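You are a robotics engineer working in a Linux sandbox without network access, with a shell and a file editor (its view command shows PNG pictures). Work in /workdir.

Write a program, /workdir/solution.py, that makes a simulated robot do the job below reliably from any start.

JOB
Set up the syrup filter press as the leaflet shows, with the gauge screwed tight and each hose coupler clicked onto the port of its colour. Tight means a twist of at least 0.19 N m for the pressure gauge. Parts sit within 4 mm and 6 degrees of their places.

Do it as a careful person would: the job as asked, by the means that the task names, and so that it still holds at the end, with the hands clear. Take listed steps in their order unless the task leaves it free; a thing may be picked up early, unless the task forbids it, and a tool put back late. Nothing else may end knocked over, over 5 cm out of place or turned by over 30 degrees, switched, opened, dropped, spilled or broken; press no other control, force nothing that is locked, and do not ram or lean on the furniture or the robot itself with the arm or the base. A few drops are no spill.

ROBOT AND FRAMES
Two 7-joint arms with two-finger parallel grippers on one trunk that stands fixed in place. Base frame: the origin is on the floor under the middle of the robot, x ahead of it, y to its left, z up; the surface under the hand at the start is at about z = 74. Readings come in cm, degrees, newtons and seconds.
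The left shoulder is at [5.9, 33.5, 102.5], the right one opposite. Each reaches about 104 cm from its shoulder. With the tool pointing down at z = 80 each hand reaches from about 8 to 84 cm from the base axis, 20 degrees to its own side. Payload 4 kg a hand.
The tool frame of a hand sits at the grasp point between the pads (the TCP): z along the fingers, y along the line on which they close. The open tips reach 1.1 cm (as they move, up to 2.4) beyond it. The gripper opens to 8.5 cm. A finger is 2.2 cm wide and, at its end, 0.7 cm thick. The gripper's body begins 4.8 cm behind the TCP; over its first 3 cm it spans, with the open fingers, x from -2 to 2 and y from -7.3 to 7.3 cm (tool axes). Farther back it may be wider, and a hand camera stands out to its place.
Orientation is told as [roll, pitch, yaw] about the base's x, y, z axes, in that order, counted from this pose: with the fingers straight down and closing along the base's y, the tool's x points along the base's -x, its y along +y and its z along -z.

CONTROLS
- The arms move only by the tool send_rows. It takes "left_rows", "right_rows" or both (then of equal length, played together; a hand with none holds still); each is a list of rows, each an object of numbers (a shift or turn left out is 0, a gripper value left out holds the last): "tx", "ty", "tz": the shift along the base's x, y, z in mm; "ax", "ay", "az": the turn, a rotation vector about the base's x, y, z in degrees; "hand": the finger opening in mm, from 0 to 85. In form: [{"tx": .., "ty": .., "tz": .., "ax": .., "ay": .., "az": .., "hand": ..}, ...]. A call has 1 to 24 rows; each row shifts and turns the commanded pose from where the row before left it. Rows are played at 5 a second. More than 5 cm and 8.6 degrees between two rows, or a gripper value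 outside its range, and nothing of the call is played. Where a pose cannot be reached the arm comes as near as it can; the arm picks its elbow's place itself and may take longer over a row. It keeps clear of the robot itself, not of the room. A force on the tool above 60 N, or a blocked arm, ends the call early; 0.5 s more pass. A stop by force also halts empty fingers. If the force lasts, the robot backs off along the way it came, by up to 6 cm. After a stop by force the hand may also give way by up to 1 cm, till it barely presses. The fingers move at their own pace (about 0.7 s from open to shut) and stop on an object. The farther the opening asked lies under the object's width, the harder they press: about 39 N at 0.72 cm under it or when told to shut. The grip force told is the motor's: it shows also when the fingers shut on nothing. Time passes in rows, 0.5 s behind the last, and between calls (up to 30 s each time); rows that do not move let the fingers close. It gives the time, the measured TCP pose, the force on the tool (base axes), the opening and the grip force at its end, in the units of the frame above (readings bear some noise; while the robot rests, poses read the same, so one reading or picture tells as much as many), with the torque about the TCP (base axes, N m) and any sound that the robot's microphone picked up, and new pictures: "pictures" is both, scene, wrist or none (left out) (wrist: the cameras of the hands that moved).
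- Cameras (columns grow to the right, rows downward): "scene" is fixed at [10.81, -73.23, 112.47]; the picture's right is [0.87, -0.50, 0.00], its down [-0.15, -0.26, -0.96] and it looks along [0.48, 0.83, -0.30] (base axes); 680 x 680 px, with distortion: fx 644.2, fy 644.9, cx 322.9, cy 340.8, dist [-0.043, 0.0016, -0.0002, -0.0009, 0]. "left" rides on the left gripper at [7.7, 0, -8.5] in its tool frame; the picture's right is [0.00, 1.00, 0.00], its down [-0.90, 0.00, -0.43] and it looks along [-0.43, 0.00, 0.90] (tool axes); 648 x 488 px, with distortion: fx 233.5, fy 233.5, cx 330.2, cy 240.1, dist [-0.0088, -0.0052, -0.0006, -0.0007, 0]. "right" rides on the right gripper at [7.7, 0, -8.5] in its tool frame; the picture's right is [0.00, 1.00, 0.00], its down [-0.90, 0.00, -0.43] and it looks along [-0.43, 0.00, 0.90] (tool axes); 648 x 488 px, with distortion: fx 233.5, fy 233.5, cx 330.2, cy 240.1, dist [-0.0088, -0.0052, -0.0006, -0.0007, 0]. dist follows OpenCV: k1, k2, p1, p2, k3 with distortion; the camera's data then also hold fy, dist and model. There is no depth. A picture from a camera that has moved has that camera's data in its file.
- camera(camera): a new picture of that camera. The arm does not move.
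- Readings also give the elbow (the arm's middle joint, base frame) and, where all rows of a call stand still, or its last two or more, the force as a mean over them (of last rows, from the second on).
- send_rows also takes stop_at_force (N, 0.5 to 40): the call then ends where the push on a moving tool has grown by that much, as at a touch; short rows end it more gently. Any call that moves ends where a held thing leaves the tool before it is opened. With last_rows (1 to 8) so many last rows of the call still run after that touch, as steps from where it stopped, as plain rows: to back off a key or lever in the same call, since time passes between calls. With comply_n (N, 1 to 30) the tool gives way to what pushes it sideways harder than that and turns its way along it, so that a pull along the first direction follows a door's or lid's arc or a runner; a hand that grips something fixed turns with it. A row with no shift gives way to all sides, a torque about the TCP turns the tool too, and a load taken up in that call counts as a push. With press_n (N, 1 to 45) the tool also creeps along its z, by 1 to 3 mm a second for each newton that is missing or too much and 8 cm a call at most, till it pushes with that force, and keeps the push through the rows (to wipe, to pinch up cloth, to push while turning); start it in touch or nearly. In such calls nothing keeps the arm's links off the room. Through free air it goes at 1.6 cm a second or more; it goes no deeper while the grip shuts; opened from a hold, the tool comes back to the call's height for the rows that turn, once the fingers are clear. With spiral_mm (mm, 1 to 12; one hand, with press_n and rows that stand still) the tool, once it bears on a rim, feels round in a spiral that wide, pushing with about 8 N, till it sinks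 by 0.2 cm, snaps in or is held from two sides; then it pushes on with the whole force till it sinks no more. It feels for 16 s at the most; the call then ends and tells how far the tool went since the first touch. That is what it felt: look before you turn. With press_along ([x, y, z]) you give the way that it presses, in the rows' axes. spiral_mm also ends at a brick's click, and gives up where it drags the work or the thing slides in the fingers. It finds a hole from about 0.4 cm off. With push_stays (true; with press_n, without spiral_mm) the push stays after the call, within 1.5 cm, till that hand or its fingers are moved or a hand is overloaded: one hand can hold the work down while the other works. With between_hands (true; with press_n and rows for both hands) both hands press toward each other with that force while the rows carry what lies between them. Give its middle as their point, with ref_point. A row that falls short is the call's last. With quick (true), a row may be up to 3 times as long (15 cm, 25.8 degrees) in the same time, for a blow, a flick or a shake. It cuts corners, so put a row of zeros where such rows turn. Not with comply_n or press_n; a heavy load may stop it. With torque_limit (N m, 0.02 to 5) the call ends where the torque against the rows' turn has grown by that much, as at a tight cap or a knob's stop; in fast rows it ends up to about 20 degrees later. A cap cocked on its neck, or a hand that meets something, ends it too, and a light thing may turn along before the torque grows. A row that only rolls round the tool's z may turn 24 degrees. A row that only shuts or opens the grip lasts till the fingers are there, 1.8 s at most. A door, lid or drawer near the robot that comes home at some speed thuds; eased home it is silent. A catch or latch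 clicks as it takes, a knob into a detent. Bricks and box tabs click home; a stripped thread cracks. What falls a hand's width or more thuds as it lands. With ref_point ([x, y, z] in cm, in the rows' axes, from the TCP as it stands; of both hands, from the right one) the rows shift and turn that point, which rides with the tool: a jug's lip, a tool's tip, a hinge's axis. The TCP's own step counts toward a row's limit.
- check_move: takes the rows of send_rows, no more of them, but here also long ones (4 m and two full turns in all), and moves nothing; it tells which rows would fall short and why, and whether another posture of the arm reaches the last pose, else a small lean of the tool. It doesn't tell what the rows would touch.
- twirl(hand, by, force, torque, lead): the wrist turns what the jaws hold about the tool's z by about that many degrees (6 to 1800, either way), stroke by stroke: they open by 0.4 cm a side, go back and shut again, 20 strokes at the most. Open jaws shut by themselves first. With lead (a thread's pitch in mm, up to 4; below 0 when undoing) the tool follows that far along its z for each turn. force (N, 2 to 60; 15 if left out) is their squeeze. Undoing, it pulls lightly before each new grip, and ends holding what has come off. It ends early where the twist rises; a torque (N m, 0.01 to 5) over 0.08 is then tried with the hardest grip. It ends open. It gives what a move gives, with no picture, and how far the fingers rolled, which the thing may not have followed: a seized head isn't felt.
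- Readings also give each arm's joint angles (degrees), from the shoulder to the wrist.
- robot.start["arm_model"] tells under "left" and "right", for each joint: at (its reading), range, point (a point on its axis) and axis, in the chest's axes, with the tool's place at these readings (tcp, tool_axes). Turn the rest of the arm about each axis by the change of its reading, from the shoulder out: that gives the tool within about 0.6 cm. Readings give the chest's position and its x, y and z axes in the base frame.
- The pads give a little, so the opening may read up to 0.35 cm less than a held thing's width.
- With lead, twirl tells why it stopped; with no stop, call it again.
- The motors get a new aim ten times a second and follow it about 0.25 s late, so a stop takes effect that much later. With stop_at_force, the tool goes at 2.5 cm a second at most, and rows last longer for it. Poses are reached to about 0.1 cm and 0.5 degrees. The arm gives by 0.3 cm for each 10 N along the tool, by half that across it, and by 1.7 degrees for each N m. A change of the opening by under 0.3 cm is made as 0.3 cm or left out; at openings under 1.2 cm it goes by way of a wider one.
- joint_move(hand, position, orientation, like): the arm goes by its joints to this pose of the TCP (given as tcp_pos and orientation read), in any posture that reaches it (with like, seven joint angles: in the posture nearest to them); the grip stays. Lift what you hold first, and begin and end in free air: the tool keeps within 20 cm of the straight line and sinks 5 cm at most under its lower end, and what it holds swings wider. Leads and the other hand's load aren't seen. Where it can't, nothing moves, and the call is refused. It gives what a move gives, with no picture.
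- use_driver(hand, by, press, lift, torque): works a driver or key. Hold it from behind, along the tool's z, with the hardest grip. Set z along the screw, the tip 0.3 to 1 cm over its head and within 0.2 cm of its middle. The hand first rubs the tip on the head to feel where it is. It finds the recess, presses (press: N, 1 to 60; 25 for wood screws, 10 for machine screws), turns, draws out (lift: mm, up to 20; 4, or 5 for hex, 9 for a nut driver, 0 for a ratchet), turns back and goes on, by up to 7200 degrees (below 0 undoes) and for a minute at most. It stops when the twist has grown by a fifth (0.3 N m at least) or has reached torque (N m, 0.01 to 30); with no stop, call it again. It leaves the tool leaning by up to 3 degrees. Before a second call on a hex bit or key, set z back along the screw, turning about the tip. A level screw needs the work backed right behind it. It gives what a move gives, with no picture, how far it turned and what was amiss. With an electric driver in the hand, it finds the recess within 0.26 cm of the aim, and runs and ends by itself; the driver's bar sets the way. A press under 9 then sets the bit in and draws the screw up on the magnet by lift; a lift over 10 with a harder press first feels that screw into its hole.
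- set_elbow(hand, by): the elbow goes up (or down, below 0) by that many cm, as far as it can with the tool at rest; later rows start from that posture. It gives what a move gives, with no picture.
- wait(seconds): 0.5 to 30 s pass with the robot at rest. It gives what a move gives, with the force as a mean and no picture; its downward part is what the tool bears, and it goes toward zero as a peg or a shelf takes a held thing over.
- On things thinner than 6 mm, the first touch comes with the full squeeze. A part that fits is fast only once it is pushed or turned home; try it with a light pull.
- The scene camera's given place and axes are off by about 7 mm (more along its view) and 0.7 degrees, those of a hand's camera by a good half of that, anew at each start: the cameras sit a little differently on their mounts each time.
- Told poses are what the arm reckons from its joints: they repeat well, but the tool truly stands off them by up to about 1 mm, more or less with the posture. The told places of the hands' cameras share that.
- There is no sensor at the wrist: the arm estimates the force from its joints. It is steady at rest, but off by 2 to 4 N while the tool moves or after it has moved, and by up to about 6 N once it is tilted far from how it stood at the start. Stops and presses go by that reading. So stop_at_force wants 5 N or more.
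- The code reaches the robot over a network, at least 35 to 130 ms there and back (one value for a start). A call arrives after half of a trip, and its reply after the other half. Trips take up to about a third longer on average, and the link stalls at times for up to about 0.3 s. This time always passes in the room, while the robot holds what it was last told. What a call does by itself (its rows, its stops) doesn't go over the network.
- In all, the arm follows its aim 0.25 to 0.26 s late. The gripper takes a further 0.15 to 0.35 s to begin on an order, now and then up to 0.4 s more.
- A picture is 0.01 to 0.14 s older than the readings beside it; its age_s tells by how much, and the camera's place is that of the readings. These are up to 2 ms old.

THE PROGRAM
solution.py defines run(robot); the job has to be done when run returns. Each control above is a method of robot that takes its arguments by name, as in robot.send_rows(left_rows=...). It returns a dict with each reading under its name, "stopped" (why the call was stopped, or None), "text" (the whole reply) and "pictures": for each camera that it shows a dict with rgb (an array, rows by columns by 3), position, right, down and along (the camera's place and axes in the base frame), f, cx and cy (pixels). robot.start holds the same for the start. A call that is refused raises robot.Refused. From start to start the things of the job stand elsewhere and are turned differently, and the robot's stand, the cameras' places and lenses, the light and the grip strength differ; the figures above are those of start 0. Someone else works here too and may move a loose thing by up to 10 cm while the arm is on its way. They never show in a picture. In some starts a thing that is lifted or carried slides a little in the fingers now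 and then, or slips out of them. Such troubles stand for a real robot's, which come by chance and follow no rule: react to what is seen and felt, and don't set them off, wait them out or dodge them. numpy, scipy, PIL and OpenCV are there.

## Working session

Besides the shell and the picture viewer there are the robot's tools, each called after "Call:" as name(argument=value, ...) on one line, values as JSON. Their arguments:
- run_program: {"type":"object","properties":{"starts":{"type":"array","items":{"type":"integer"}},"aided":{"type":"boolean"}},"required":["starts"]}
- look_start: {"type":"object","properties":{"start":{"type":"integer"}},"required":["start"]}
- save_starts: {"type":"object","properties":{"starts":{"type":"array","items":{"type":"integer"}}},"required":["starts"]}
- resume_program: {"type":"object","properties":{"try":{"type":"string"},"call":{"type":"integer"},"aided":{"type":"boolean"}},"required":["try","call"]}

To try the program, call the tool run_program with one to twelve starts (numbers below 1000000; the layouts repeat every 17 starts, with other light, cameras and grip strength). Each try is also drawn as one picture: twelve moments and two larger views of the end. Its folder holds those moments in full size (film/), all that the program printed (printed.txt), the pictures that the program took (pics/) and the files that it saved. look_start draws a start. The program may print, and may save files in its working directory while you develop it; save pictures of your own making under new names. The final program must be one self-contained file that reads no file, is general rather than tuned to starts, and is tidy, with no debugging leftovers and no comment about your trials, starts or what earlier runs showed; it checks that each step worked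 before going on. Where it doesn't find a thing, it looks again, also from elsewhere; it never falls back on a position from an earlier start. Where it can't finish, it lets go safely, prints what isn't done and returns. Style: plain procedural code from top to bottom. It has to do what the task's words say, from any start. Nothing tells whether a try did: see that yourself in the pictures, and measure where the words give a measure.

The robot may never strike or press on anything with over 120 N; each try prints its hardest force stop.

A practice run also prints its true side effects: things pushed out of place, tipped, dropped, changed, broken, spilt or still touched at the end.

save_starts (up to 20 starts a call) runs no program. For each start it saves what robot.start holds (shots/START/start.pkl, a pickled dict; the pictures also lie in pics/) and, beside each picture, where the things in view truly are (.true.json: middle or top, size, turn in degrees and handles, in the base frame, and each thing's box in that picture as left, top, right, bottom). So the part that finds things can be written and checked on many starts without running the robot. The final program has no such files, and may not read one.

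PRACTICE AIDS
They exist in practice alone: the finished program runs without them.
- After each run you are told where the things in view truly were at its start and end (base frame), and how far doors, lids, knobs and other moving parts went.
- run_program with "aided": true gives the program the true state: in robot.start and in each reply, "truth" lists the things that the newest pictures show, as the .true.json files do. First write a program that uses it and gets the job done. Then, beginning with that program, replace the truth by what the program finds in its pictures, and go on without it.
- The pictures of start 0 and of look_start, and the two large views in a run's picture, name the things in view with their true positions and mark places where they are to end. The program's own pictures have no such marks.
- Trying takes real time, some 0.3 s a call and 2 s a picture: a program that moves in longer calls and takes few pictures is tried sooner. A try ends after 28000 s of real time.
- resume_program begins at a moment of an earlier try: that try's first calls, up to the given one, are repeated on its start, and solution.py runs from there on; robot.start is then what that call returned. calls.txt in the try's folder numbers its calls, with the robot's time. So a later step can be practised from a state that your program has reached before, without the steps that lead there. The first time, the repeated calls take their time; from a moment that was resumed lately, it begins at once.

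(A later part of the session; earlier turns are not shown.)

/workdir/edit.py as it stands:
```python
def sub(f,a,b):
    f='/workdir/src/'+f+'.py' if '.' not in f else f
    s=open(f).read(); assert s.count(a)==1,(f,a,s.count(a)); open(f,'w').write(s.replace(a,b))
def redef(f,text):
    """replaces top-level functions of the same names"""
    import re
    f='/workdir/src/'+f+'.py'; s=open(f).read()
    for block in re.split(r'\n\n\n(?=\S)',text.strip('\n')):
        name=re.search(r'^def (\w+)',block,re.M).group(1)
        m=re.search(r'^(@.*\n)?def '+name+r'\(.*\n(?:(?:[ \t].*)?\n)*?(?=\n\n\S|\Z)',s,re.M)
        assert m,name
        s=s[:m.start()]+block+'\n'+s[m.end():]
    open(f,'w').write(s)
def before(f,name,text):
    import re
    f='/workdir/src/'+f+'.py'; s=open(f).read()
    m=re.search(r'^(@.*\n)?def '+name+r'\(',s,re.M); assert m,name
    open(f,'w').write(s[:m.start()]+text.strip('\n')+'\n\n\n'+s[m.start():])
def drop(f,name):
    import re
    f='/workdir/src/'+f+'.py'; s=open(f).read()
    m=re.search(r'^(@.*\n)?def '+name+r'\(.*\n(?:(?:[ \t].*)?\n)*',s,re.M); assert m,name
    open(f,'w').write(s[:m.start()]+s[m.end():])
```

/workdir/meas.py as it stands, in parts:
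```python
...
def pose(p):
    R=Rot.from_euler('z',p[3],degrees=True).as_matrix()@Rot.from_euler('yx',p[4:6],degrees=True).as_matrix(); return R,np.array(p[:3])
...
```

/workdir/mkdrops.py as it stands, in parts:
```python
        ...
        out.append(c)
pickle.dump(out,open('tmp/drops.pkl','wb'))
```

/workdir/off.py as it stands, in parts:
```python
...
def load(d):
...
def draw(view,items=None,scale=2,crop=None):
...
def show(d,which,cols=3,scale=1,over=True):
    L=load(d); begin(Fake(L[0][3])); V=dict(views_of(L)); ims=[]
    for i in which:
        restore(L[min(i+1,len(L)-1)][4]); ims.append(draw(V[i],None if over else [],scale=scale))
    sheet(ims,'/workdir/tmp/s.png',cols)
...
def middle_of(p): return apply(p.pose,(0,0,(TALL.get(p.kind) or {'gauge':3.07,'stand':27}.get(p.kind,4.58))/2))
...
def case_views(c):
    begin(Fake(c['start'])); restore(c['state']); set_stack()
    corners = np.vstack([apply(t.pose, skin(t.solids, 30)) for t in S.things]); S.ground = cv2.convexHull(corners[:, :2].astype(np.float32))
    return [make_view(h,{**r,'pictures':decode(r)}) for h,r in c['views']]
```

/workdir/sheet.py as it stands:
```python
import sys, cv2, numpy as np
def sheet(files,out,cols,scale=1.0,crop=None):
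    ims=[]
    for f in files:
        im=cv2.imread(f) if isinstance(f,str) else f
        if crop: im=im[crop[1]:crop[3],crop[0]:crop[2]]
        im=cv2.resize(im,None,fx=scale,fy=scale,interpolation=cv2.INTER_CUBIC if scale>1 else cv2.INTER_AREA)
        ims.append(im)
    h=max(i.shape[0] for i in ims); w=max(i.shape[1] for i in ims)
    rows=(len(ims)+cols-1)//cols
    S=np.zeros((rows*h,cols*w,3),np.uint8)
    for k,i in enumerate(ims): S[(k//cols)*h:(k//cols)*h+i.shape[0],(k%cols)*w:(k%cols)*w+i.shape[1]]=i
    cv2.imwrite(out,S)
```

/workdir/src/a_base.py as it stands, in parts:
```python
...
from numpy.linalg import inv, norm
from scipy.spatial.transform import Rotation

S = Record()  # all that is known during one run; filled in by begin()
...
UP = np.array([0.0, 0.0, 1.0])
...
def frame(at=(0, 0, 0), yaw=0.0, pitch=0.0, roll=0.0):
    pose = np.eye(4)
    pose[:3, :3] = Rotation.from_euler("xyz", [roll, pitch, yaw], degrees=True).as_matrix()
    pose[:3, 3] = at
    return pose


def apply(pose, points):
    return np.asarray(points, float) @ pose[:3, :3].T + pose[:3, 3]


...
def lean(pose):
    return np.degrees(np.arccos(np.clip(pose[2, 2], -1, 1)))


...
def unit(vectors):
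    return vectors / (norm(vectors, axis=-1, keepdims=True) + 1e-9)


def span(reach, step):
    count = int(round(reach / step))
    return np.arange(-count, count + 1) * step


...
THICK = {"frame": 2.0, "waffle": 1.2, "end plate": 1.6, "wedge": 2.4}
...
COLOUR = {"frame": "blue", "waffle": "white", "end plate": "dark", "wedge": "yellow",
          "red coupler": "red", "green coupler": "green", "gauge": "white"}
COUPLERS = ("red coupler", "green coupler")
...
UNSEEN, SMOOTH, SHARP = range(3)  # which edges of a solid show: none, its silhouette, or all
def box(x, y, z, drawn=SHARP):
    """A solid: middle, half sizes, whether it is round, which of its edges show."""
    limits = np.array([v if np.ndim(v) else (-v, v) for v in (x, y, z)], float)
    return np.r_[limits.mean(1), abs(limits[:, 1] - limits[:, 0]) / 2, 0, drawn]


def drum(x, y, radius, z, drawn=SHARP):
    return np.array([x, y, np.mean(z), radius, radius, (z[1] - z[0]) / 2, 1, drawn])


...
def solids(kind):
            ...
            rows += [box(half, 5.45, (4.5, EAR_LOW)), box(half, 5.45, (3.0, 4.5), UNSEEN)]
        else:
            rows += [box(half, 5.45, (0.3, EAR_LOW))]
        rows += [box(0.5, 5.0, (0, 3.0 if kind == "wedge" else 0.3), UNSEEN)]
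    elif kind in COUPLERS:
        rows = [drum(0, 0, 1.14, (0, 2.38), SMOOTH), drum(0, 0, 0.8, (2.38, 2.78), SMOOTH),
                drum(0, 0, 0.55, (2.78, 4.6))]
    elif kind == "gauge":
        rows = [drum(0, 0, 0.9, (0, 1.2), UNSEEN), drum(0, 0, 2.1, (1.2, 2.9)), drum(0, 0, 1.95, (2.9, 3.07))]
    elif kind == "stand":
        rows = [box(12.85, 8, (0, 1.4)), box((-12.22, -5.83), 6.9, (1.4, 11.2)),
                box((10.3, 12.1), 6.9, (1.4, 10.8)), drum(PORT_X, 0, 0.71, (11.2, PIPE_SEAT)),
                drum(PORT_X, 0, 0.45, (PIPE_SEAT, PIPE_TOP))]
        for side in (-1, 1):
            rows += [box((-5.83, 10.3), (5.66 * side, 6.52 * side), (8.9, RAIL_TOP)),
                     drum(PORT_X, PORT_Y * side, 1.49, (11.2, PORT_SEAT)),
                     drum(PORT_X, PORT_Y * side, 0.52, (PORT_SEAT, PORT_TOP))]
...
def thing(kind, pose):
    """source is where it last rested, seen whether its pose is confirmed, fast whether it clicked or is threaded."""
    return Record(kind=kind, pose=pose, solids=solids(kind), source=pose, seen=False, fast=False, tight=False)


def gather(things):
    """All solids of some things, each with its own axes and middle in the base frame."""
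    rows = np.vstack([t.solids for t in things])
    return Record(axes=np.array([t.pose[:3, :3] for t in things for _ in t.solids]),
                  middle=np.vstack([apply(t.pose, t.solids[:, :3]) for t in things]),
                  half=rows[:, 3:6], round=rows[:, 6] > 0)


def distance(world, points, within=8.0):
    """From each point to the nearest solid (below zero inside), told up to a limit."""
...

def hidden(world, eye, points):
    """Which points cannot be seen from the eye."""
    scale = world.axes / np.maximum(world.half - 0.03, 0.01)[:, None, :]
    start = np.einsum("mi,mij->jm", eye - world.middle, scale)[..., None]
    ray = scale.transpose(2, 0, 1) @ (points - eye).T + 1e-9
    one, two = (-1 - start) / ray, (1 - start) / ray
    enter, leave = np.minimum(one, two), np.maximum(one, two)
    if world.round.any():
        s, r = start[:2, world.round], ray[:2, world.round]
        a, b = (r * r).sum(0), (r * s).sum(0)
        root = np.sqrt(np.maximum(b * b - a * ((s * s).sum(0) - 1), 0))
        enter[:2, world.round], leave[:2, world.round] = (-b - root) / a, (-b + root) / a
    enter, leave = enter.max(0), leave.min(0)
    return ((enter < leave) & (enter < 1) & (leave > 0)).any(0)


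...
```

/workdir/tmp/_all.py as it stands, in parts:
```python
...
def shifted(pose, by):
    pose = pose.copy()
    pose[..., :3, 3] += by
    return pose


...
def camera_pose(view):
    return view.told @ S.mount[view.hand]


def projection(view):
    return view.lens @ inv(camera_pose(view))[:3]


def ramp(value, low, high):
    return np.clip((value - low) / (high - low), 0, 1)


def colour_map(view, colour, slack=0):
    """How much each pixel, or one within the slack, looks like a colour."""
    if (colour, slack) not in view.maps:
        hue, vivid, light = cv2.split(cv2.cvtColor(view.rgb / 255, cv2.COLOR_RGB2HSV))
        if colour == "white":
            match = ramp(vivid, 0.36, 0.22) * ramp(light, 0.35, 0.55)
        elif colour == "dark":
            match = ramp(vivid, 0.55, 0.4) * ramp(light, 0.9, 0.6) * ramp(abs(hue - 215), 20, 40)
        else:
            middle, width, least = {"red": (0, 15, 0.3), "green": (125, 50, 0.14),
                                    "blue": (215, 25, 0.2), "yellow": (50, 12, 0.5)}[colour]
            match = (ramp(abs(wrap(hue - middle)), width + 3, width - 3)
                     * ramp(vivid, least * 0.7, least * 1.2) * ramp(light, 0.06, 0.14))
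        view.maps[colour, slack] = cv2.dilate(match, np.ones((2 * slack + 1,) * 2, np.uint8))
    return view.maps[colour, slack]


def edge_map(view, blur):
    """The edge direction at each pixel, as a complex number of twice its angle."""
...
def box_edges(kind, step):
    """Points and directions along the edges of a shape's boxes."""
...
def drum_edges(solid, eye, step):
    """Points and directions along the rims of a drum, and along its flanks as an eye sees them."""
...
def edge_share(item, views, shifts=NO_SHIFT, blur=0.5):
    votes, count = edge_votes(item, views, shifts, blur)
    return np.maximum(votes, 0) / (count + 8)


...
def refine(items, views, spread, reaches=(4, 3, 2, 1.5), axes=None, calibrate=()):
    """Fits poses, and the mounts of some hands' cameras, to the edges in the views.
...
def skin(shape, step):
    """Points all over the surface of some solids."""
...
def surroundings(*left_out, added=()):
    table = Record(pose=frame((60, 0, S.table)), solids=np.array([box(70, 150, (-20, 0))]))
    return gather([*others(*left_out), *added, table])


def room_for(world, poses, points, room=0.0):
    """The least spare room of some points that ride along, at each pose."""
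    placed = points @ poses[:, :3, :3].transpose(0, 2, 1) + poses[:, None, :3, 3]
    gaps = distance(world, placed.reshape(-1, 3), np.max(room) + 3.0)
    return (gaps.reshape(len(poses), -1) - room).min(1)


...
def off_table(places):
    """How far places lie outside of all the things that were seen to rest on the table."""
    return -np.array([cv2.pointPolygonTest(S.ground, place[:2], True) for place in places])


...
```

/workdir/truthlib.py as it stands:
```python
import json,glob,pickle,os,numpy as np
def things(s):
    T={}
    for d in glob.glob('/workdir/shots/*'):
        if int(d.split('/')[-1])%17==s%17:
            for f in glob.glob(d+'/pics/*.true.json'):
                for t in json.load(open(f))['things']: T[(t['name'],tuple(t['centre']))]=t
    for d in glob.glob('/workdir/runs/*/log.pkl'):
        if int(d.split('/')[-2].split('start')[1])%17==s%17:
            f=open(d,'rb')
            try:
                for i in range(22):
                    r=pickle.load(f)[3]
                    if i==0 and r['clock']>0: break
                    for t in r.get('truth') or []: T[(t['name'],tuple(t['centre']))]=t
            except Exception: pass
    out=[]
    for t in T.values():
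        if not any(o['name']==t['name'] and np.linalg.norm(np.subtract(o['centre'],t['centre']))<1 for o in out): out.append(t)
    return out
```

View /workdir/tmp/s.png

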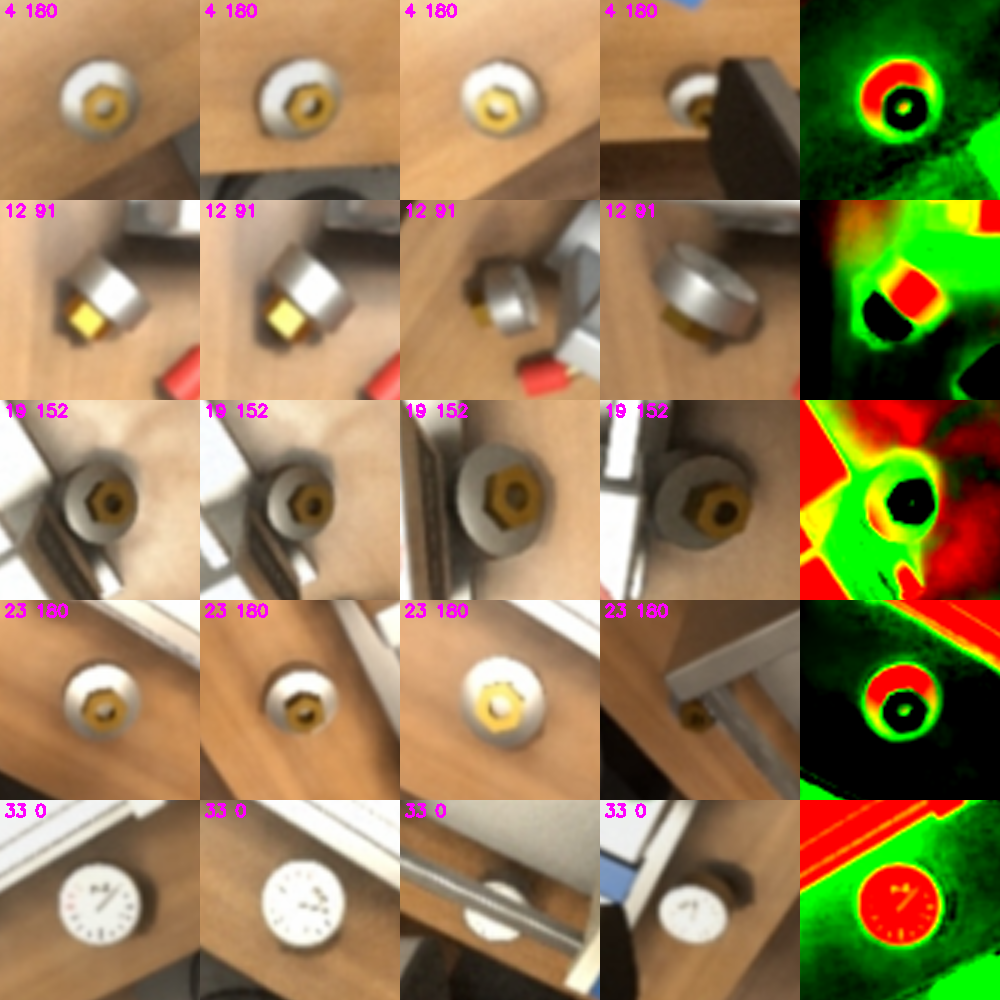

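```bash
cd /workdir && ./py - <<'E'
from edit import *
sub('a_base','''def hidden(world, eye, points):
    """Which points cannot be seen from the eye."""
''','''def first_hit(world, eye, points):
    """Where the ray from the eye through each point first meets a solid; 1 is at the point."""
''')
sub('a_base','''    return ((enter < leave) & (enter < 1) & (leave > 0)).any(0)
''','''    return np.where((enter < leave) & (leave > 0), enter, np.inf).min(0)


def hidden(world, eye, points):
    return first_hit(world, eye, points) < 1
''')
sub('a_base','rows = [drum(0, 0, 0.9, (0, 1.2), UNSEEN),','rows = [drum(0, 0, 1.1, (0, 1.2), SMOOTH),')
sub('b_vision','''        else:
            middle, width, least = {"red": (0, 15, 0.3), "green": (125, 50, 0.14),
                                    "blue": (215, 25, 0.2), "yellow": (50, 12, 0.5)}[colour]''','''        elif colour == "steel":
            match = ramp(vivid, 0.38, 0.2)
        else:
            middle, width, least = {"red": (0, 15, 0.3), "green": (125, 50, 0.14), "blue": (215, 25, 0.2),
                                    "yellow": (50, 12, 0.5), "brass": (48, 13, 0.45)}[colour]''')
E
cat > src/b_wsearch.py <<'E'


# ---------------------------------------------------------------- finding a part that has fallen

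def outward(world, points):
    return unit(np.stack([distance(world, points + step) - distance(world, points - step)
                          for step in 0.01 * np.eye(3)], 1))


@lru_cache(None)
def patches(kind):
    """A part's surface as small patches by colour, and its edges; normals are as long as a patch is large."""
    whole, corners = gather([thing(kind, np.eye(4))]), skin(solids(kind), 30)
    low, high = corners.min(0) - 1, corners.max(0) + 1
    cloud = np.random.default_rng(0).uniform(low, high, (200000, 3))
    shell = cloud[abs(distance(whole, cloud) - 0.02) < 0.02]
    points = shell[:200]
    normals = outward(whole, points) * np.prod(high - low) * len(shell) / len(cloud) / 0.04 / len(points)
    lower, upper, border = (("brass", "steel", 1.15) if kind == "gauge" else
                            (COLOUR[kind], "brass", 2.42 if kind in COUPLERS else np.inf))
    colours = np.where(points[:, 2] < border, lower, upper)
    step = 1.2 if kind in THICK else 0.6
    edges = np.vstack([box_edges(kind, step),
                       *[drum_edges(np.r_[row[:7], SHARP], 100 * UP, step) for row in solids(kind) if row[6]]])
    return Record(faces={str(colour): (points[colours == colour], normals[colours == colour]) for colour in set(colours)},
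                  edges=(edges[:, :3], edges[:, 3:], outward(whole, edges[:, :3])), step=step,
                  middle=points.mean(0), core=cloud[distance(whole, cloud) < -0.2][:20])


def prepare(view):
    """Notes for each pixel which known thing it should show, and how far off that is."""
    camera, (rows, columns) = camera_pose(view), view.rgb.shape[:2]
    grid = np.stack(np.meshgrid(np.arange(1, columns + 1, 3), np.arange(1, rows + 1, 3), [1]), -1)[:, :, 0]
    rays = apply(camera, grid.reshape(-1, 3) @ inv(view.lens).T)
    x, y, deep, wide = cv2.boundingRect(S.ground)
    table = Record(pose=np.eye(4), solids=np.array([box((x, x + deep), (y, y + wide), (0, S.table))]))
    depths = [first_hit(gather([item]), camera[:3, 3], rays) for item in (*S.things, view.gripper, table)]
    depths = np.reshape([np.full(len(rays), 300.0), *depths], (-1, *grid.shape[:2]))
    view.label, view.depth = (image.repeat(3, 0).repeat(3, 1)[:rows, :columns]
                              for image in (depths.argmin(0), depths.min(0)))
    view.depth[[0, -1]] = view.depth[:, [0, -1]] = 0
    view.news = {}


def news_map(view, colour):
    """How much each pixel speaks for something of a colour in front of what it should show."""
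    if colour not in view.news:
        match, labels = colour_map(view, colour), view.label.ravel()
        usual = np.clip(np.bincount(labels, match.ravel()) / (np.bincount(labels) + 1), 0.1, 0.8)[view.label]
        view.news[colour] = np.log((0.15 + 0.7 * match) / (match * usual + (1 - match) * (1 - usual)))
    return view.news[colour]


def sighted(view, poses, points):
    """The pixels of a part's points at each of its poses, and which of them no known thing hides."""
    matrices = (projection(view) @ poses).astype(np.float32)
    rays = matrices[:, :, :3] @ points.T.astype(np.float32) + matrices[:, :, 3:]
    depth = np.maximum(rays[:, 2], 1)
    column, row = rays[:, 0] / depth, rays[:, 1] / depth
    pixel = tuple((line + 0.5).clip(0, size - 1).astype(np.int32) for line, size in zip((row, column), view.depth.shape))
    return column + 1j * row, pixel, depth < view.depth[pixel] + 0.3


def pose_scores(kind, poses, views, blur):
    """How well each pose of a part explains the colours and edges that the known things do not."""
    shape, scores = patches(kind), np.zeros(len(poses))
    for view in views:
        eye = (inv(poses) @ camera_pose(view)[:, 3])[:, :3]

        def facing(points, normals):
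            return (eye @ normals.T - (points * normals).sum(1)) / norm(eye - shape.middle, axis=1)[:, None]

        for colour, (points, normals) in shape.faces.items():
            _, pixel, seen = sighted(view, poses, points)
            scores += (news_map(view, colour)[pixel] * seen * np.maximum(facing(points, normals), 0)).sum(1)
        points, directions, normals = shape.edges
        at, pixel, seen = sighted(view, poses, points)
        along = sighted(view, poses, points + 0.1 * directions)[0] - at + 1e-6
        seen &= facing(points, normals) + abs(facing(points, np.cross(directions, normals))) > 0
        found = -(edge_map(view, blur)[pixel] * along.conj() / along).real
        scores += EDGE_WORTH * shape.step * ((found - 0.1) * seen).sum(1)
    core = (shape.core @ poses[:, :3, :3].transpose(0, 2, 1) + poses[:, None, :3, 3]).reshape(-1, 3)
    buried = (distance(surroundings(), core, 0.1) < 0).reshape(len(poses), -1).mean(1)
    return scores - 2 * buried * abs(scores)

EDGE_WORTH = 2.0

def likely_places(kind, views, count):
    """Places over the table where the views agree on an unexplained patch of a part's colour."""
    size, step = (2.5, 1.5) if kind in THICK else (1.0, 1.0)
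    lines = span(32, step), span(72, step), np.arange(1, 20, step)
    grid = S.stand.pose[:3, 3] + np.stack(np.meshgrid(*lines, indexing="ij"), -1).reshape(-1, 3)
    votes = 0
    for view in views:
        _, pixel, seen = sighted(view, np.eye(4)[None], grid)
        votes += seen * np.max([news_map(view, colour)[pixel] for colour in patches(kind).faces
                                if colour != "brass" or kind == "gauge"], 0)
    votes = ndimage.gaussian_filter(np.maximum(votes, 0).reshape(*map(len, lines)) ** 2, size / step)
    peaks = np.flatnonzero((votes == ndimage.maximum_filter(votes, 5)) & (votes > 0))
    merit = votes.ravel()[peaks] / (1 + np.maximum(off_table(grid[peaks]) / 8, 0) ** 2)
    return grid[peaks[np.argsort(-merit)[:count]]]


def climb(kind, poses, views, stages):
    """Improves poses by random steps; each stage has their length and turn, a blur and how many poses go on."""
    random, middle = np.random.default_rng(0), patches(kind).middle
    for length, turn, blur, count in stages:
        poses = poses[np.argsort(-pose_scores(kind, poses, views, blur))[:count]]
        for _ in range(4):
            sizes = random.normal(size=(16 * len(poses), 6)) * random.random((16 * len(poses), 1))
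            sizes[::16] = 0
            steps = np.tile(np.eye(4), (len(sizes), 1, 1))
            steps[:, :3, :3] = Rotation.from_rotvec(turn * sizes[:, 3:], degrees=True).as_matrix()
            steps[:, :3, 3] = middle - steps[:, :3, :3] @ middle + length * sizes[:, :3]
            trials = poses[:, None] @ steps.reshape(-1, 16, 4, 4)
            best = pose_scores(kind, trials.reshape(-1, 4, 4), views, blur).reshape(-1, 16).argmax(1)
            poses = trials[np.arange(len(trials)), best]
    return poses


def locate(part, views):
    """The likeliest pose of a part that may lie anywhere and anyhow, from several views."""
    kind, random, middle = part.kind, np.random.default_rng(0), patches(part.kind).middle
    size = 1.0 if kind in THICK else 0.4
    for view in views:
        prepare(view)
    finalists = [climb(kind, np.repeat([pose], 3, 0), views, [(size, 4, 2.0, 3)]) for pose in (part.source, part.pose)]
    for place in likely_places(kind, views, 4 if kind in THICK else 6):
        poses = np.tile(np.eye(4), (2000, 1, 1))
        poses[:, :3, :3] = Rotation.from_quat(random.normal(size=(len(poses), 4))).as_matrix()
        poses[:, :3, 3] = place - poses[:, :3, :3] @ middle + 2 * size * random.normal(size=(len(poses), 3))
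        finalists.append(climb(kind, poses, views, [(2 * size, 25, 3.0, 60), (size, 12, 2.0, 25), (size / 2, 6, 2.0, 8)]))
    fits = [thing(kind, pose) for pose in climb(kind, np.vstack(finalists), views, [(size / 2, 5, 2.0, 16), (size / 4, 3, 1.0, 5)])]
    for fit in fits:
        refine([fit], views, (0.4, 0.4, 0.4, 4, 4, 4), (3, 2, 1.5), fit.pose @ frame(middle))
    return fits[pose_scores(kind, np.array([fit.pose for fit in fits]), views, 0.5).argmax()]
E
sed -i 's/^from scipy.spatial.transform import Rotation/from scipy import ndimage\nfrom scipy.spatial.transform import Rotation/' src/a_base.py
cat > t_locate.py <<'E'
import off
from off import *
C=pickle.load(open('tmp/drops.pkl','rb')); ims=[]; found={}
N=int(sys.argv[1]); pick=[int(a) for a in sys.argv[2:]]
for i,c in enumerate(C):
    if (pick and i not in pick) or (not pick and c['true'] and c['true']['centre'][2]<70): continue
    V=case_views(c); t0=time.process_time()
    if norm(V[0].told[:3,3]-V[1].told[:3,3])<10: del V[1]
    V=V[:N]; p=thing(c['kind'],c['pose']); p.source=c['source']
    f=locate(p,V); T=c['true']; found[i]=f.pose
    seeds=likely_places(p.kind,V,6)
    print(i,c['kind'],*(['err',norm(middle_of(f)-T['centre']).round(2),'tilt',lean(f.pose).round(),T['tilt'],'seed',norm(seeds-T['centre'],axis=1).argmin(),norm(seeds-T['centre'],axis=1).min().round(1)] if T and len(seeds) else [middle_of(f),lean(f.pose).round()]),'score',pose_scores(f.kind,f.pose[None],V,0.5).round(),'edge',edge_share(f,V).round(2),'t',round(time.process_time()-t0),flush=True)
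    im=draw(V[1],[f],scale=1 if f.kind in THICK else 3,crop=(middle_of(f),100)).copy(); cv2.putText(im,f"{i}",(4,16),0,0.55,(255,0,255),2); ims.append(im)
sheet(ims,'tmp/s.png',7)
if not pick: pickle.dump(found,open('tmp/found.pkl','wb'))
E
./py t_locate.py 3
```

```text
0 gauge [47.44 35.46 81.87] 43.0 score [127.] edge [0.39] t 4
1 red coupler [40.26 14.9  74.94] 107.0 score [99.] edge [0.23] t 2
2 end plate [53.21 49.06 81.1 ] 61.0 score [146.] edge [0.3] t 3
3 wedge [ 59.27 -18.63  85.22] 62.0 score [250.] edge [0.17] t 3
4 gauge err 0.16 tilt 178.0 180 seed 0 0.7 score [174.] edge [0.67] t 3
5 red coupler err 1.1 tilt 76.0 90 seed 0 0.9 score [99.] edge [0.22] t 2
6 frame err 0.37 tilt 30.0 29 seed 0 1.2 score [515.] edge [0.55] t 4
7 waffle err 0.21 tilt 90.0 90 seed 0 1.4 score [1020.] edge [0.72] t 3
9 red coupler [47.3   9.18 86.93] 141.0 score [34.] edge [0.38] t 3
10 frame err 2.24 tilt 43.0 0 seed 2 4.2 score [391.] edge [0.43] t 4
11 wedge err 0.53 tilt 0.0 0 seed 0 2.6 score [294.] edge [0.71] t 3
12 gauge err 28.17 tilt 92.0 91 seed 1 1.0 score [161.] edge [0.43] t 3
13 green coupler err 1.31 tilt 82.0 90 seed 0 0.6 score [92.] edge [0.25] t 2
14 end plate err 0.11 tilt 89.0 90 seed 0 3.3 score [525.] edge [0.63] t 3
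15 wedge err 2.82 tilt 74.0 74 seed 0 5.6 score [301.] edge [0.17] t 3
18 wedge err 0.05 tilt 0.0 0 seed 0 3.5 score [513.] edge [0.76] t 2
19 gauge err 14.62 tilt 118.0 152 seed 5 6.1 score [150.] edge [0.38] t 4
21 end plate err 0.21 tilt 3.0 0 seed 1 9.1 score [355.] edge [0.65] t 3
22 wedge err 0.04 tilt 12.0 12 seed 0 2.6 score [352.] edge [0.67] t 3
23 gauge err 0.83 tilt 40.0 180 seed 0 1.3 score [182.] edge [0.59] t 3
24 red coupler err 1.23 tilt 108.0 90 seed 0 1.5 score [101.] edge [0.22] t 3
25 frame err 2.45 tilt 128.0 28 seed 0 5.9 score [290.] edge [0.27] t 3
26 waffle err 0.09 tilt 0.0 0 seed 0 4.3 score [319.] edge [0.72] t 3
27 red coupler err 1.49 tilt 88.0 91 seed 0 1.4 score [79.] edge [0.23] t 3
28 frame err 0.05 tilt 0.0 0 seed 0 4.0 score [406.] edge [0.64] t 4
29 waffle err 44.44 tilt 166.0 0 seed 3 4.2 score [278.] edge [0.2] t 3
30 green coupler err 1.39 tilt 67.0 90 seed 0 1.2 score [95.] edge [0.3] t 2
31 end plate err 0.14 tilt 0.0 0 seed 0 4.7 score [237.] edge [0.67] t 3
32 wedge err 0.03 tilt 123.0 123 seed 0 2.6 score [632.] edge [0.63] t 3
33 gauge err 0.16 tilt 8.0 0 seed 0 1.6 score [262.] edge [0.76] t 3
34 red coupler err 1.23 tilt 106.0 90 seed 0 0.8 score [69.] edge [0.16] t 2
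35 end plate err 0.16 tilt 2.0 0 seed 0 5.0 score [354.] edge [0.69] t 3
36 waffle err 33.15 tilt 50.0 51 seed 0 10.6 score [259.] edge [0.17] t 3
```

View /workdir/tmp/s.png

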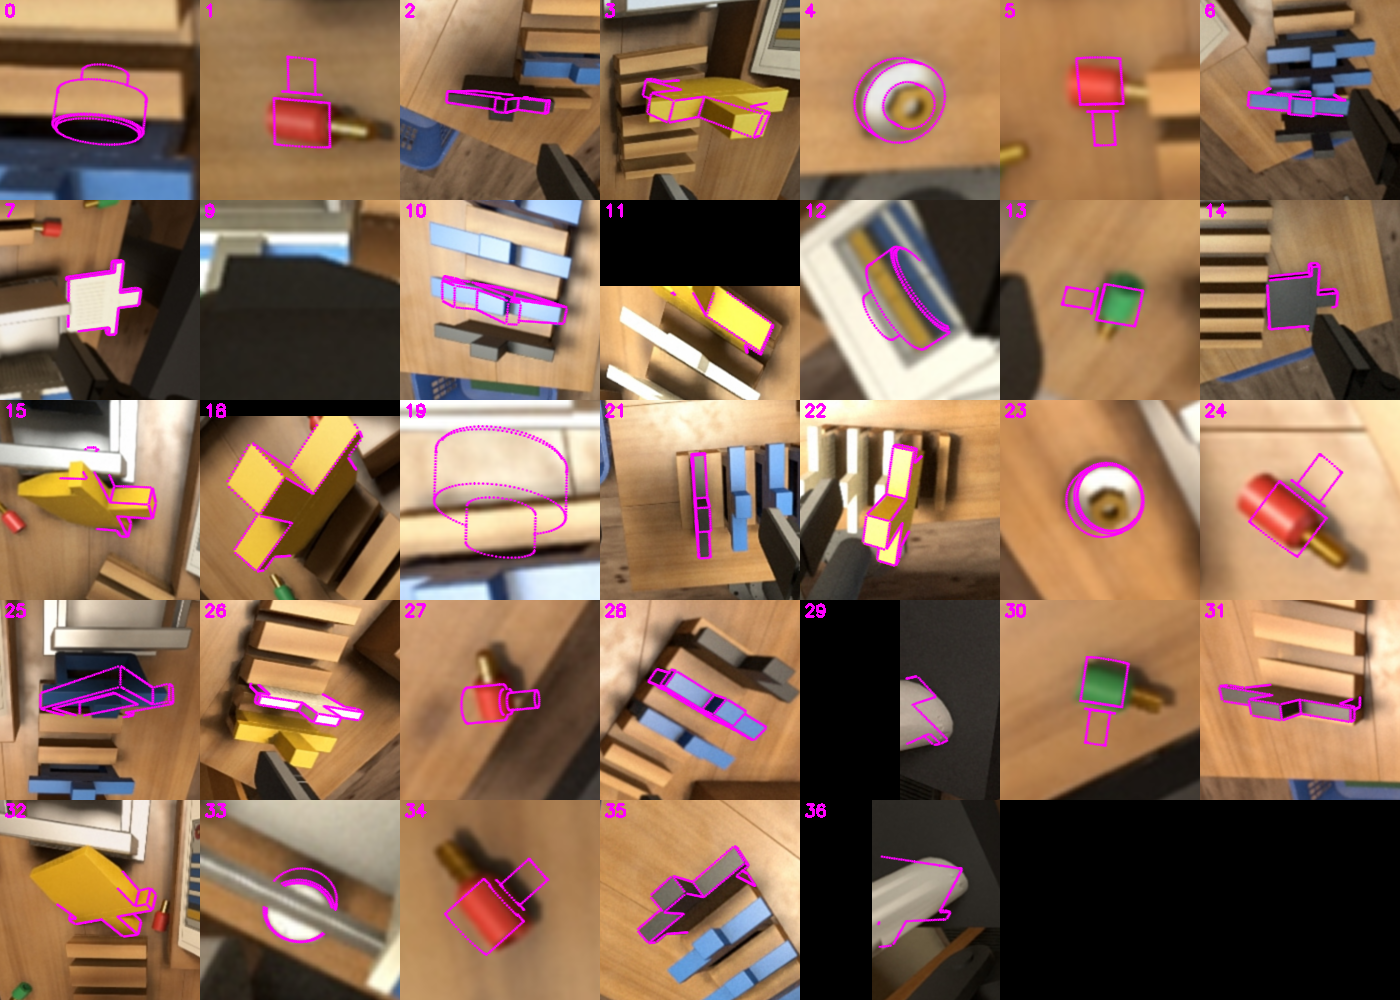

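```bash
cd /workdir && ./py - <<'E'
from edit import *
before('b_wsearch','patches','''
def creases(kind):
    """Short pieces of a part's edges, and of the lines on its drums that can become its silhouette.

    Each row has a point, the piece as a vector, the outward normal, how far the surface
    bends there, and whether it shows from the front too.
    """
    lines = box_edges(kind, 1.2)
    normals = outward(gather([thing(kind, np.eye(4))]), lines[:, :3]) if len(lines) else []
    rows = [np.r_[line[:3], 1.1 * line[3:], normal, 1, True] for line, normal in zip(lines, normals)]
    for solid, angle in product(solids(kind)[solids(kind)[:, 6] > 0], range(0, 360, 20)):
        (out, around, _), middle, half = frame(yaw=angle)[:3, :3].T, solid[:3], solid[3:6]
        for end in (-1, 1):
            rows += [np.r_[middle + half * (out + end * UP), 0.35 * half * around, unit(out + end * UP), 1, solid[7] == SHARP],
                     np.r_[middle + half * (out + end * UP / 2), half * UP, out, 0.176, False]]
    return np.array(rows)
''')
sub('b_wsearch','''    step = 1.2 if kind in THICK else 0.6
    edges = np.vstack([box_edges(kind, step),
                       *[drum_edges(np.r_[row[:7], SHARP], 100 * UP, step) for row in solids(kind) if row[6]]])
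''','')
sub('b_wsearch','edges=(edges[:, :3], edges[:, 3:], outward(whole, edges[:, :3])), step=step,','edges=np.split(creases(kind), [3, 6, 9, 10], axis=1),')
sub('b_wsearch','''        points, directions, normals = shape.edges
        at, pixel, seen = sighted(view, poses, points)
        along = sighted(view, poses, points + 0.1 * directions)[0] - at + 1e-6
        seen &= facing(points, normals) + abs(facing(points, np.cross(directions, normals))) > 0
        found = -(edge_map(view, blur)[pixel] * along.conj() / along).real
        scores += EDGE_WORTH * shape.step * ((found - 0.1) * seen).sum(1)
''','''        points, pieces, normals, bend, sharp = shape.edges
        at, pixel, seen = sighted(view, poses, points)
        along = sighted(view, poses, points + pieces)[0] - at + 1e-6
        front, flanks = facing(points, normals), abs(facing(points, bend * np.cross(unit(pieces), normals)))
        seen &= (front > -flanks) & ((front < flanks) | (sharp.T > 0))
        found = -(edge_map(view, blur)[pixel] * along.conj() / along).real
        scores += EDGE_WORTH * ((found - 0.1) * seen * abs(along)).sum(1) * away / view.lens[0, 0]
''')
sub('b_wsearch','''[:, :3]

        def facing(points, normals):
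            return (eye @ normals.T - (points * normals).sum(1)) / norm(eye - shape.middle, axis=1)[:, None]''','''[:, :3]
        away = (projection(view) @ poses @ np.r_[shape.middle, 1])[:, 2].clip(0)

        def facing(points, normals):
            return (eye @ normals.T - (points * normals).sum(1)) / norm(eye - shape.middle, axis=1)[:, None]''')
redef('b_wsearch','''
def locate(part, views):
    """The likeliest pose of a part that may lie anywhere and anyhow, from several views."""
    kind, random, middle = part.kind, np.random.default_rng(0), patches(part.kind).middle
    size = 1.0 if kind in THICK else 0.4
    for view in views:
        prepare(view)
    groups = [np.repeat([pose], 3, 0) for pose in (part.source, part.pose)]
    for place in likely_places(kind, views, 4 if kind in THICK else 6):
        poses = np.tile(np.eye(4), (4000, 1, 1))
        poses[:, :3, :3] = Rotation.from_quat(random.normal(size=(len(poses), 4))).as_matrix()
        poses[:, :3, 3] = place - poses[:, :3, :3] @ middle + 2.5 * size * random.normal(size=(len(poses), 3))
        groups.append(climb(kind, poses, views, [(2 * size, 25, 3.0, int(200 * size)), (size, 12, 2.0, int(80 * size))]))
    fits = [thing(kind, pose) for poses in groups
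            for pose in climb(kind, poses, views, [(size, 6, 2.0, 20), (size / 3, 3, 1.0, 4)])]
    for fit in fits:
        refine([fit], views, (0.4, 0.4, 0.4, 4, 4, 4), (3, 2, 1.5), fit.pose @ frame(middle))
        afloat = abs(room_for(surroundings(), fit.pose[None], skin(fit.solids, 0.5))[0])
        fit.score = edge_share(fit, views)[0] * ramp(afloat, 2.5, 0.3)
        fit.likeness = pose_scores(kind, fit.pose[None], views, 0.5)[0]
    return max(fits, key=lambda fit: fit.likeness * fit.score ** 2)
''')
E
./py t_locate.py 3
```

```text
0 gauge [66.2  -9.64 87.61] 97.0 score [55.] edge [0.56] t 8
1 red coupler [38.97 13.98 74.74] 100.0 score [67.] edge [0.34] t 6
2 end plate [45.96  8.09 84.96] 160.0 score [57.] edge [0.6] t 9
3 wedge [ 59.16 -18.15  86.27] 0.0 score [577.] edge [0.77] t 8
4 gauge err 0.1 tilt 178.0 180 seed 0 0.7 score [166.] edge [0.67] t 8
5 red coupler err 33.59 tilt 164.0 90 seed 0 0.9 score [21.] edge [0.79] t 6
6 frame err 0.13 tilt 29.0 29 seed 0 1.2 score [566.] edge [0.68] t 9
7 waffle err 0.22 tilt 89.0 90 seed 0 1.4 score [976.] edge [0.73] t 8
9 red coupler [47.27  9.8  87.4 ] 125.0 score [16.] edge [0.7] t 7
10 frame err 0.21 tilt 2.0 0 seed 2 4.2 score [388.] edge [0.65] t 9
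11 wedge err 0.51 tilt 0.0 0 seed 0 2.6 score [262.] edge [0.71] t 8
12 gauge err 28.63 tilt 96.0 91 seed 1 1.0 score [101.] edge [0.45] t 8
13 green coupler err 0.07 tilt 95.0 90 seed 0 0.6 score [87.] edge [0.59] t 5
14 end plate err 0.14 tilt 90.0 90 seed 0 3.3 score [514.] edge [0.63] t 8
15 wedge err 0.07 tilt 74.0 74 seed 0 5.6 score [432.] edge [0.66] t 6
18 wedge err 0.05 tilt 0.0 0 seed 0 3.5 score [476.] edge [0.76] t 5
19 gauge err 30.92 tilt 86.0 152 seed 5 6.1 score [61.] edge [0.67] t 9
21 end plate err 0.05 tilt 0.0 0 seed 1 9.1 score [295.] edge [0.67] t 10
22 wedge err 0.04 tilt 12.0 12 seed 0 2.6 score [349.] edge [0.67] t 8
23 gauge err 0.12 tilt 178.0 180 seed 0 1.3 score [164.] edge [0.69] t 9
24 red coupler err 0.13 tilt 92.0 90 seed 0 1.5 score [81.] edge [0.5] t 7
25 frame err 0.07 tilt 27.0 28 seed 0 5.9 score [506.] edge [0.65] t 10
26 waffle err 0.09 tilt 0.0 0 seed 0 4.3 score [279.] edge [0.72] t 9
27 red coupler err 0.39 tilt 104.0 91 seed 0 1.4 score [42.] edge [0.29] t 8
28 frame err 0.14 tilt 1.0 0 seed 0 4.0 score [399.] edge [0.63] t 10
29 waffle err 0.11 tilt 0.0 0 seed 3 4.2 score [274.] edge [0.74] t 8
30 green coupler err 0.15 tilt 95.0 90 seed 0 1.2 score [73.] edge [0.6] t 5
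31 end plate err 0.13 tilt 0.0 0 seed 0 4.7 score [218.] edge [0.67] t 9
32 wedge err 0.04 tilt 123.0 123 seed 0 2.6 score [567.] edge [0.63] t 7
33 gauge err 0.22 tilt 4.0 0 seed 0 1.6 score [182.] edge [0.76] t 9
34 red coupler err 0.14 tilt 89.0 90 seed 0 0.8 score [53.] edge [0.48] t 5
35 end plate err 0.11 tilt 0.0 0 seed 0 5.0 score [306.] edge [0.68] t 9
36 waffle err 0.2 tilt 54.0 51 seed 0 10.6 score [618.] edge [0.81] t 8
```

```bash
cd /workdir && ./py - <<'E'
from edit import *
sub('b_wsearch','''        afloat = abs(room_for(surroundings(), fit.pose[None], skin(fit.solids, 0.5))[0])
        fit.score = edge_share(fit, views)[0] * ramp(afloat, 2.5, 0.3)
        fit.likeness = pose_scores(kind, fit.pose[None], views, 0.5)[0]
    return max(fits, key=lambda fit: fit.likeness * fit.score ** 2)''','''        afloat = room_for(supports, shifted(fit.pose, -0.8 * UP)[None], skin(fit.solids, 0.5))[0]
        shares = np.sort([pose_scores(kind, fit.pose[None], [view], 0.5)[0] for view in views])
        fit.score = edge_share(fit, views)[0] * ramp(afloat, 1.0, -0.2)
        fit.likeness = shares[:-1].sum() + shares[-2]
    S.fits = fits  # DEV
    return max(fits, key=lambda fit: fit.likeness * fit.score ** 2)''')
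sub('b_wsearch','''    for fit in fits:
''','''    supports = surroundings(*[t for t in S.things if t.kind == "leaflet"])
    for fit in fits:
''')
sub('t_locate.py','''    im=draw(''','''    if pick:
        for g in sorted(S.fits,key=lambda f:-f.likeness*f.score**2)[:6]: print('      ',middle_of(g).round(1),lean(g.pose).round(),round(g.likeness),g.score.round(2))
    im=draw(''')
E
./py t_locate.py 4 2 5 12 19 27 && ./py - <<'E'
from off import *
C=pickle.load(open('tmp/drops.pkl','rb')); c=C[2]
V=case_views(c); sheet([draw(v,[],scale=2,crop=((54.1,48.6,81),150)) for v in V[1:]],'tmp/s.png',4)
E
```

```text
2 end plate [54.04 49.4  82.01] 26.0 score [150.] edge [0.32] t 12
       [54.  49.4 82. ] 26.0 120 0.32
       [62.7 11.4 78.3] 177.0 62 0.41
       [77.6 27.8 92.9] 112.0 8 0.84
       [69.9 19.6 87.7] 153.0 14 0.42
       [54.  50.1 80.5] 144.0 54 0.18
       [53.4 48.7 82.9] 48.0 48 0.19
5 red coupler err 0.56 tilt 113.0 90 seed 0 0.9 score [54.] edge [0.46] t 8
       [ 45.6 -17.7  74.6] 113.0 50 0.46
       [ 45.8 -17.5  75. ] 99.0 60 0.4
       [ 45.9 -17.6  75.2] 87.0 55 0.33
       [ 46.  -17.6  75.4] 80.0 56 0.31
       [ 43.7 -17.3  75.2] 89.0 42 0.33
       [ 43.7 -17.4  74.8] 105.0 39 0.33
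12 gauge err 1.62 tilt 19.0 91 seed 1 1.0 score [65.] edge [0.49] t 11
       [ 37.9 -12.7  74.5] 19.0 60 0.49
       [ 37.9 -12.8  74.4] 22.0 58 0.49
       [ 38.  -12.8  74.4] 23.0 52 0.48
       [ 37.7 -12.6  74.5] 44.0 41 0.45
       [60.7 -4.1 75.1] 54.0 45 0.35
       [60.8 -4.3 75. ] 56.0 41 0.35
19 gauge err 0.24 tilt 166.0 152 seed 5 1.4 score [109.] edge [0.52] t 10
       [59.7 14.1 76.5] 166.0 98 0.52
       [59.7 14.1 76.5] 167.0 92 0.52
       [59.7 14.1 76.5] 167.0 88 0.52
       [59.8 14.1 76.5] 165.0 85 0.53
       [69.8 20.7 76.5] 90.0 58 0.58
       [82.8 25.6 84. ] 86.0 67 0.53
27 red coupler err 1.84 tilt 127.0 91 seed 0 1.4 score [61.] edge [0.41] t 10
       [25.3 -7.  75.2] 127.0 54 0.41
       [25.3 -7.  75.2] 128.0 52 0.4
       [25.2 -7.  75.2] 130.0 50 0.4
       [25.3 -7.  75.2] 132.0 47 0.39
       [48.2  1.  85.7] 121.0 21 0.45
       [48.2  0.9 85.8] 114.0 19 0.32
```

View /workdir/tmp/s.png

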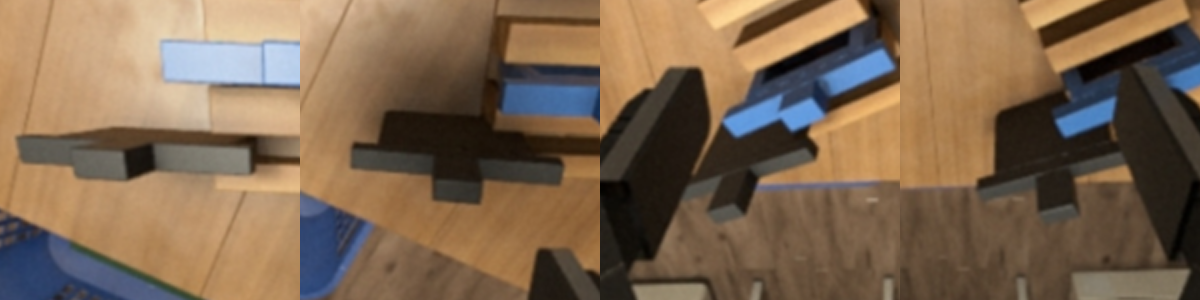

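```bash
cd /workdir && ./py - <<'E'
from edit import *
sub('b_wsearch','middle=points.mean(0), core=cloud[distance(whole, cloud) < -0.2][:20])','middle=points.mean(0), hull=np.vstack([points[:15], rim[ConvexHull(rim).vertices]]))')
sub('b_wsearch','''    colours = np.where(''','''    rim = skin(solids(kind), 30 if kind in THICK else 1.5)
    colours = np.where(''')
sub('b_wsearch','''    core = (shape.core @ poses[:, :3, :3].transpose(0, 2, 1) + poses[:, None, :3, 3]).reshape(-1, 3)
    buried = (distance(surroundings(), core, 0.1) < 0).reshape(len(poses), -1).mean(1)
    return scores - 2 * buried * abs(scores)
''','''    gap, leeway = room_for(surroundings(), poses, shape.hull), blur * (0.3 if kind in THICK else 0.15)
    return scores - abs(scores) * (0.7 * ramp(-gap, leeway, leeway + 0.8) + 0.3 * ramp(gap, leeway, leeway + 1.5))
''')
sub('a_base','from scipy.spatial.transform','from scipy.spatial import ConvexHull\nfrom scipy.spatial.transform')
sub('b_wsearch','''    for place in likely_places(kind, views, 4 if kind in THICK else 6):
        poses = np.tile(np.eye(4), (4000, 1, 1))
        poses[:, :3, :3] = Rotation.from_quat(random.normal(size=(len(poses), 4))).as_matrix()
''','''    for place, kept in product(likely_places(kind, views, 4 if kind in THICK else 6), (0, 10) if kind in THICK else (0,)):
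        poses = np.tile(np.eye(4), (3000, 1, 1))
        tumbles = Rotation.from_quat(random.normal(size=(len(poses), 4)) + (0, 0, 0, kept)).as_matrix()
        poses[:, :3, :3] = part.source[:3, :3] @ tumbles
''')
sub('b_wsearch','[(2 * size, 25, 3.0, int(200 * size)), (size, 12, 2.0, int(80 * size))]','[(2 * size, 25, 3.0, 40 if kept else 160), (size, 12, 2.0, 60)]')
E
(./py t_locate.py 3 > tmp/o3.txt &  ./py t_locate.py 4 > tmp/o4.txt; wait); paste <(cut -c1-100 tmp/o3.txt | sed 's/seed.*score//') <(sed 's/.*err/err/; s/seed.*score//' tmp/o4.txt) | column -t -s$'\t'
```

```text
bash: column: command not found
```

```bash
cd /workdir && cat > cmp34 <<'E'
#!/bin/bash
paste <(cut -c1-100 tmp/o3.txt | sed 's/seed.*score//; s/ edge//') <(sed 's/.*err/err/; s/seed.*score//; s/ edge//' tmp/o4.txt) | tr -d '[]'
E
chmod +x cmp34; ./cmp34
```

```text
0 gauge 45.78 39.68 81.21 131.0 score 50. 0.65 t 18	0 gauge 46.22 39.79 81.26 131.0 score 69. 0.71 t 22
1 red coupler 39.04 13.86 74.98 93.0 score 62. 0.37 t 10	1 red coupler 39.04 13.78 75.13 91.0 score 89. 0.43 t 17
2 end plate 53.6  49.64 81.06 25.0 score 153. 0.34 t 12	2 end plate 54.04 48.51 80.9  6.0 score 300. 0.69 t 14
3 wedge  59.16 -18.15  86.27 0.0 score 548. 0.77 t 12	3 wedge  59.18 -18.16  86.25 0.0 score 667. 0.77 t 12
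4 gauge err 0.17 tilt 177.0 180  141. 0.67 t 13	err 0.13 tilt 177.0 180  178. 0.67 t 20
5 red coupler err 0.05 tilt 98.0 90  59. 0.4 t 10	err 0.07 tilt 98.0 90  63. 0.41 t 12
6 frame err 0.12 tilt 29.0 29  535. 0.68 t 12	err 0.13 tilt 29.0 29  608. 0.68 t 16
7 waffle err 0.2 tilt 90.0 90  988. 0.72 t 11	err 0.24 tilt 91.0 90  1282. 0.71 t 13
9 red coupler  41.5  -23.46  94.08 46.0 score -52. 0.07 t 14	9 red coupler 45.91 10.81 87.84 17.0 score 27. 0.51 t 15
10 frame err 10.27 tilt 1.0 0  278. 0.73 t 12	err 0.3 tilt 0.0 0  514. 0.63 t 15
11 wedge err 0.53 tilt 0.0 0  262. 0.71 t 10	err 0.48 tilt 0.0 0  335. 0.72 t 13
12 gauge err 28.25 tilt 96.0 91  96. 0.59 t 16	err 28.25 tilt 96.0 91  96. 0.59 t 20
13 green coupler err 0.09 tilt 94.0 90  87. 0.59 t 7	err 0.09 tilt 95.0 90  106. 0.57 t 7
14 end plate err 0.13 tilt 90.0 90  512. 0.63 t 10	err 0.11 tilt 89.0 90  678. 0.64 t 13
15 wedge err 1.17 tilt 133.0 74  208. 0.27 t 9	err 0.07 tilt 73.0 74  571. 0.66 t 10
18 wedge err 0.05 tilt 0.0 0  489. 0.76 t 5	err 0.05 tilt 0.0 0  493. 0.75 t 4
19 gauge err 35.84 tilt 122.0 152  55. 0.49 t 14	err 0.21 tilt 165.0 152  104. 0.53 t 20
21 end plate err 0.05 tilt 0.0 0  295. 0.66 t 12	err 0.14 tilt 2.0 0  340. 0.66 t 15
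22 wedge err 0.04 tilt 12.0 12  345. 0.67 t 10	err 0.04 tilt 12.0 12  426. 0.66 t 11
23 gauge err 0.13 tilt 178.0 180  156. 0.7 t 16	err 0.08 tilt 177.0 180  151. 0.65 t 18
24 red coupler err 0.12 tilt 94.0 90  82. 0.51 t 10	err 0.2 tilt 94.0 90  92. 0.47 t 17
25 frame err 0.07 tilt 27.0 28  506. 0.65 t 12	err 0.07 tilt 27.0 28  773. 0.68 t 15
26 waffle err 0.08 tilt 0.0 0  279. 0.72 t 11	err 0.16 tilt 0.0 0  379. 0.71 t 14
27 red coupler err 0.23 tilt 100.0 91  37. 0.31 t 14	err 1.7 tilt 127.0 91  40. 0.4 t 18
28 frame err 0.06 tilt 0.0 0  380. 0.64 t 13	err 0.06 tilt 0.0 0  378. 0.64 t 16
29 waffle err 0.11 tilt 0.0 0  275. 0.74 t 10	err 0.11 tilt 0.0 0  394. 0.73 t 14
30 green coupler err 0.13 tilt 94.0 90  73. 0.6 t 7	err 0.15 tilt 96.0 90  97. 0.57 t 13
31 end plate err 0.14 tilt 0.0 0  222. 0.67 t 12	err 0.13 tilt 0.0 0  253. 0.64 t 14
32 wedge err 0.19 tilt 124.0 123  560. 0.63 t 9	err 0.14 tilt 123.0 123  582. 0.63 t 10
33 gauge err 0.16 tilt 4.0 0  183. 0.77 t 19	err 0.13 tilt 5.0 0  252. 0.77 t 18
34 red coupler err 0.09 tilt 102.0 90  50. 0.5 t 8	err 0.14 tilt 89.0 90  54. 0.48 t 10
35 end plate err 0.12 tilt 0.0 0  305. 0.68 t 13	err 0.11 tilt 0.0 0  305. 0.68 t 13
36 waffle err 2.16 tilt 61.0 51  231. 0.49 t 11	err 0.16 tilt 53.0 51  517. 0.79 t 11
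```

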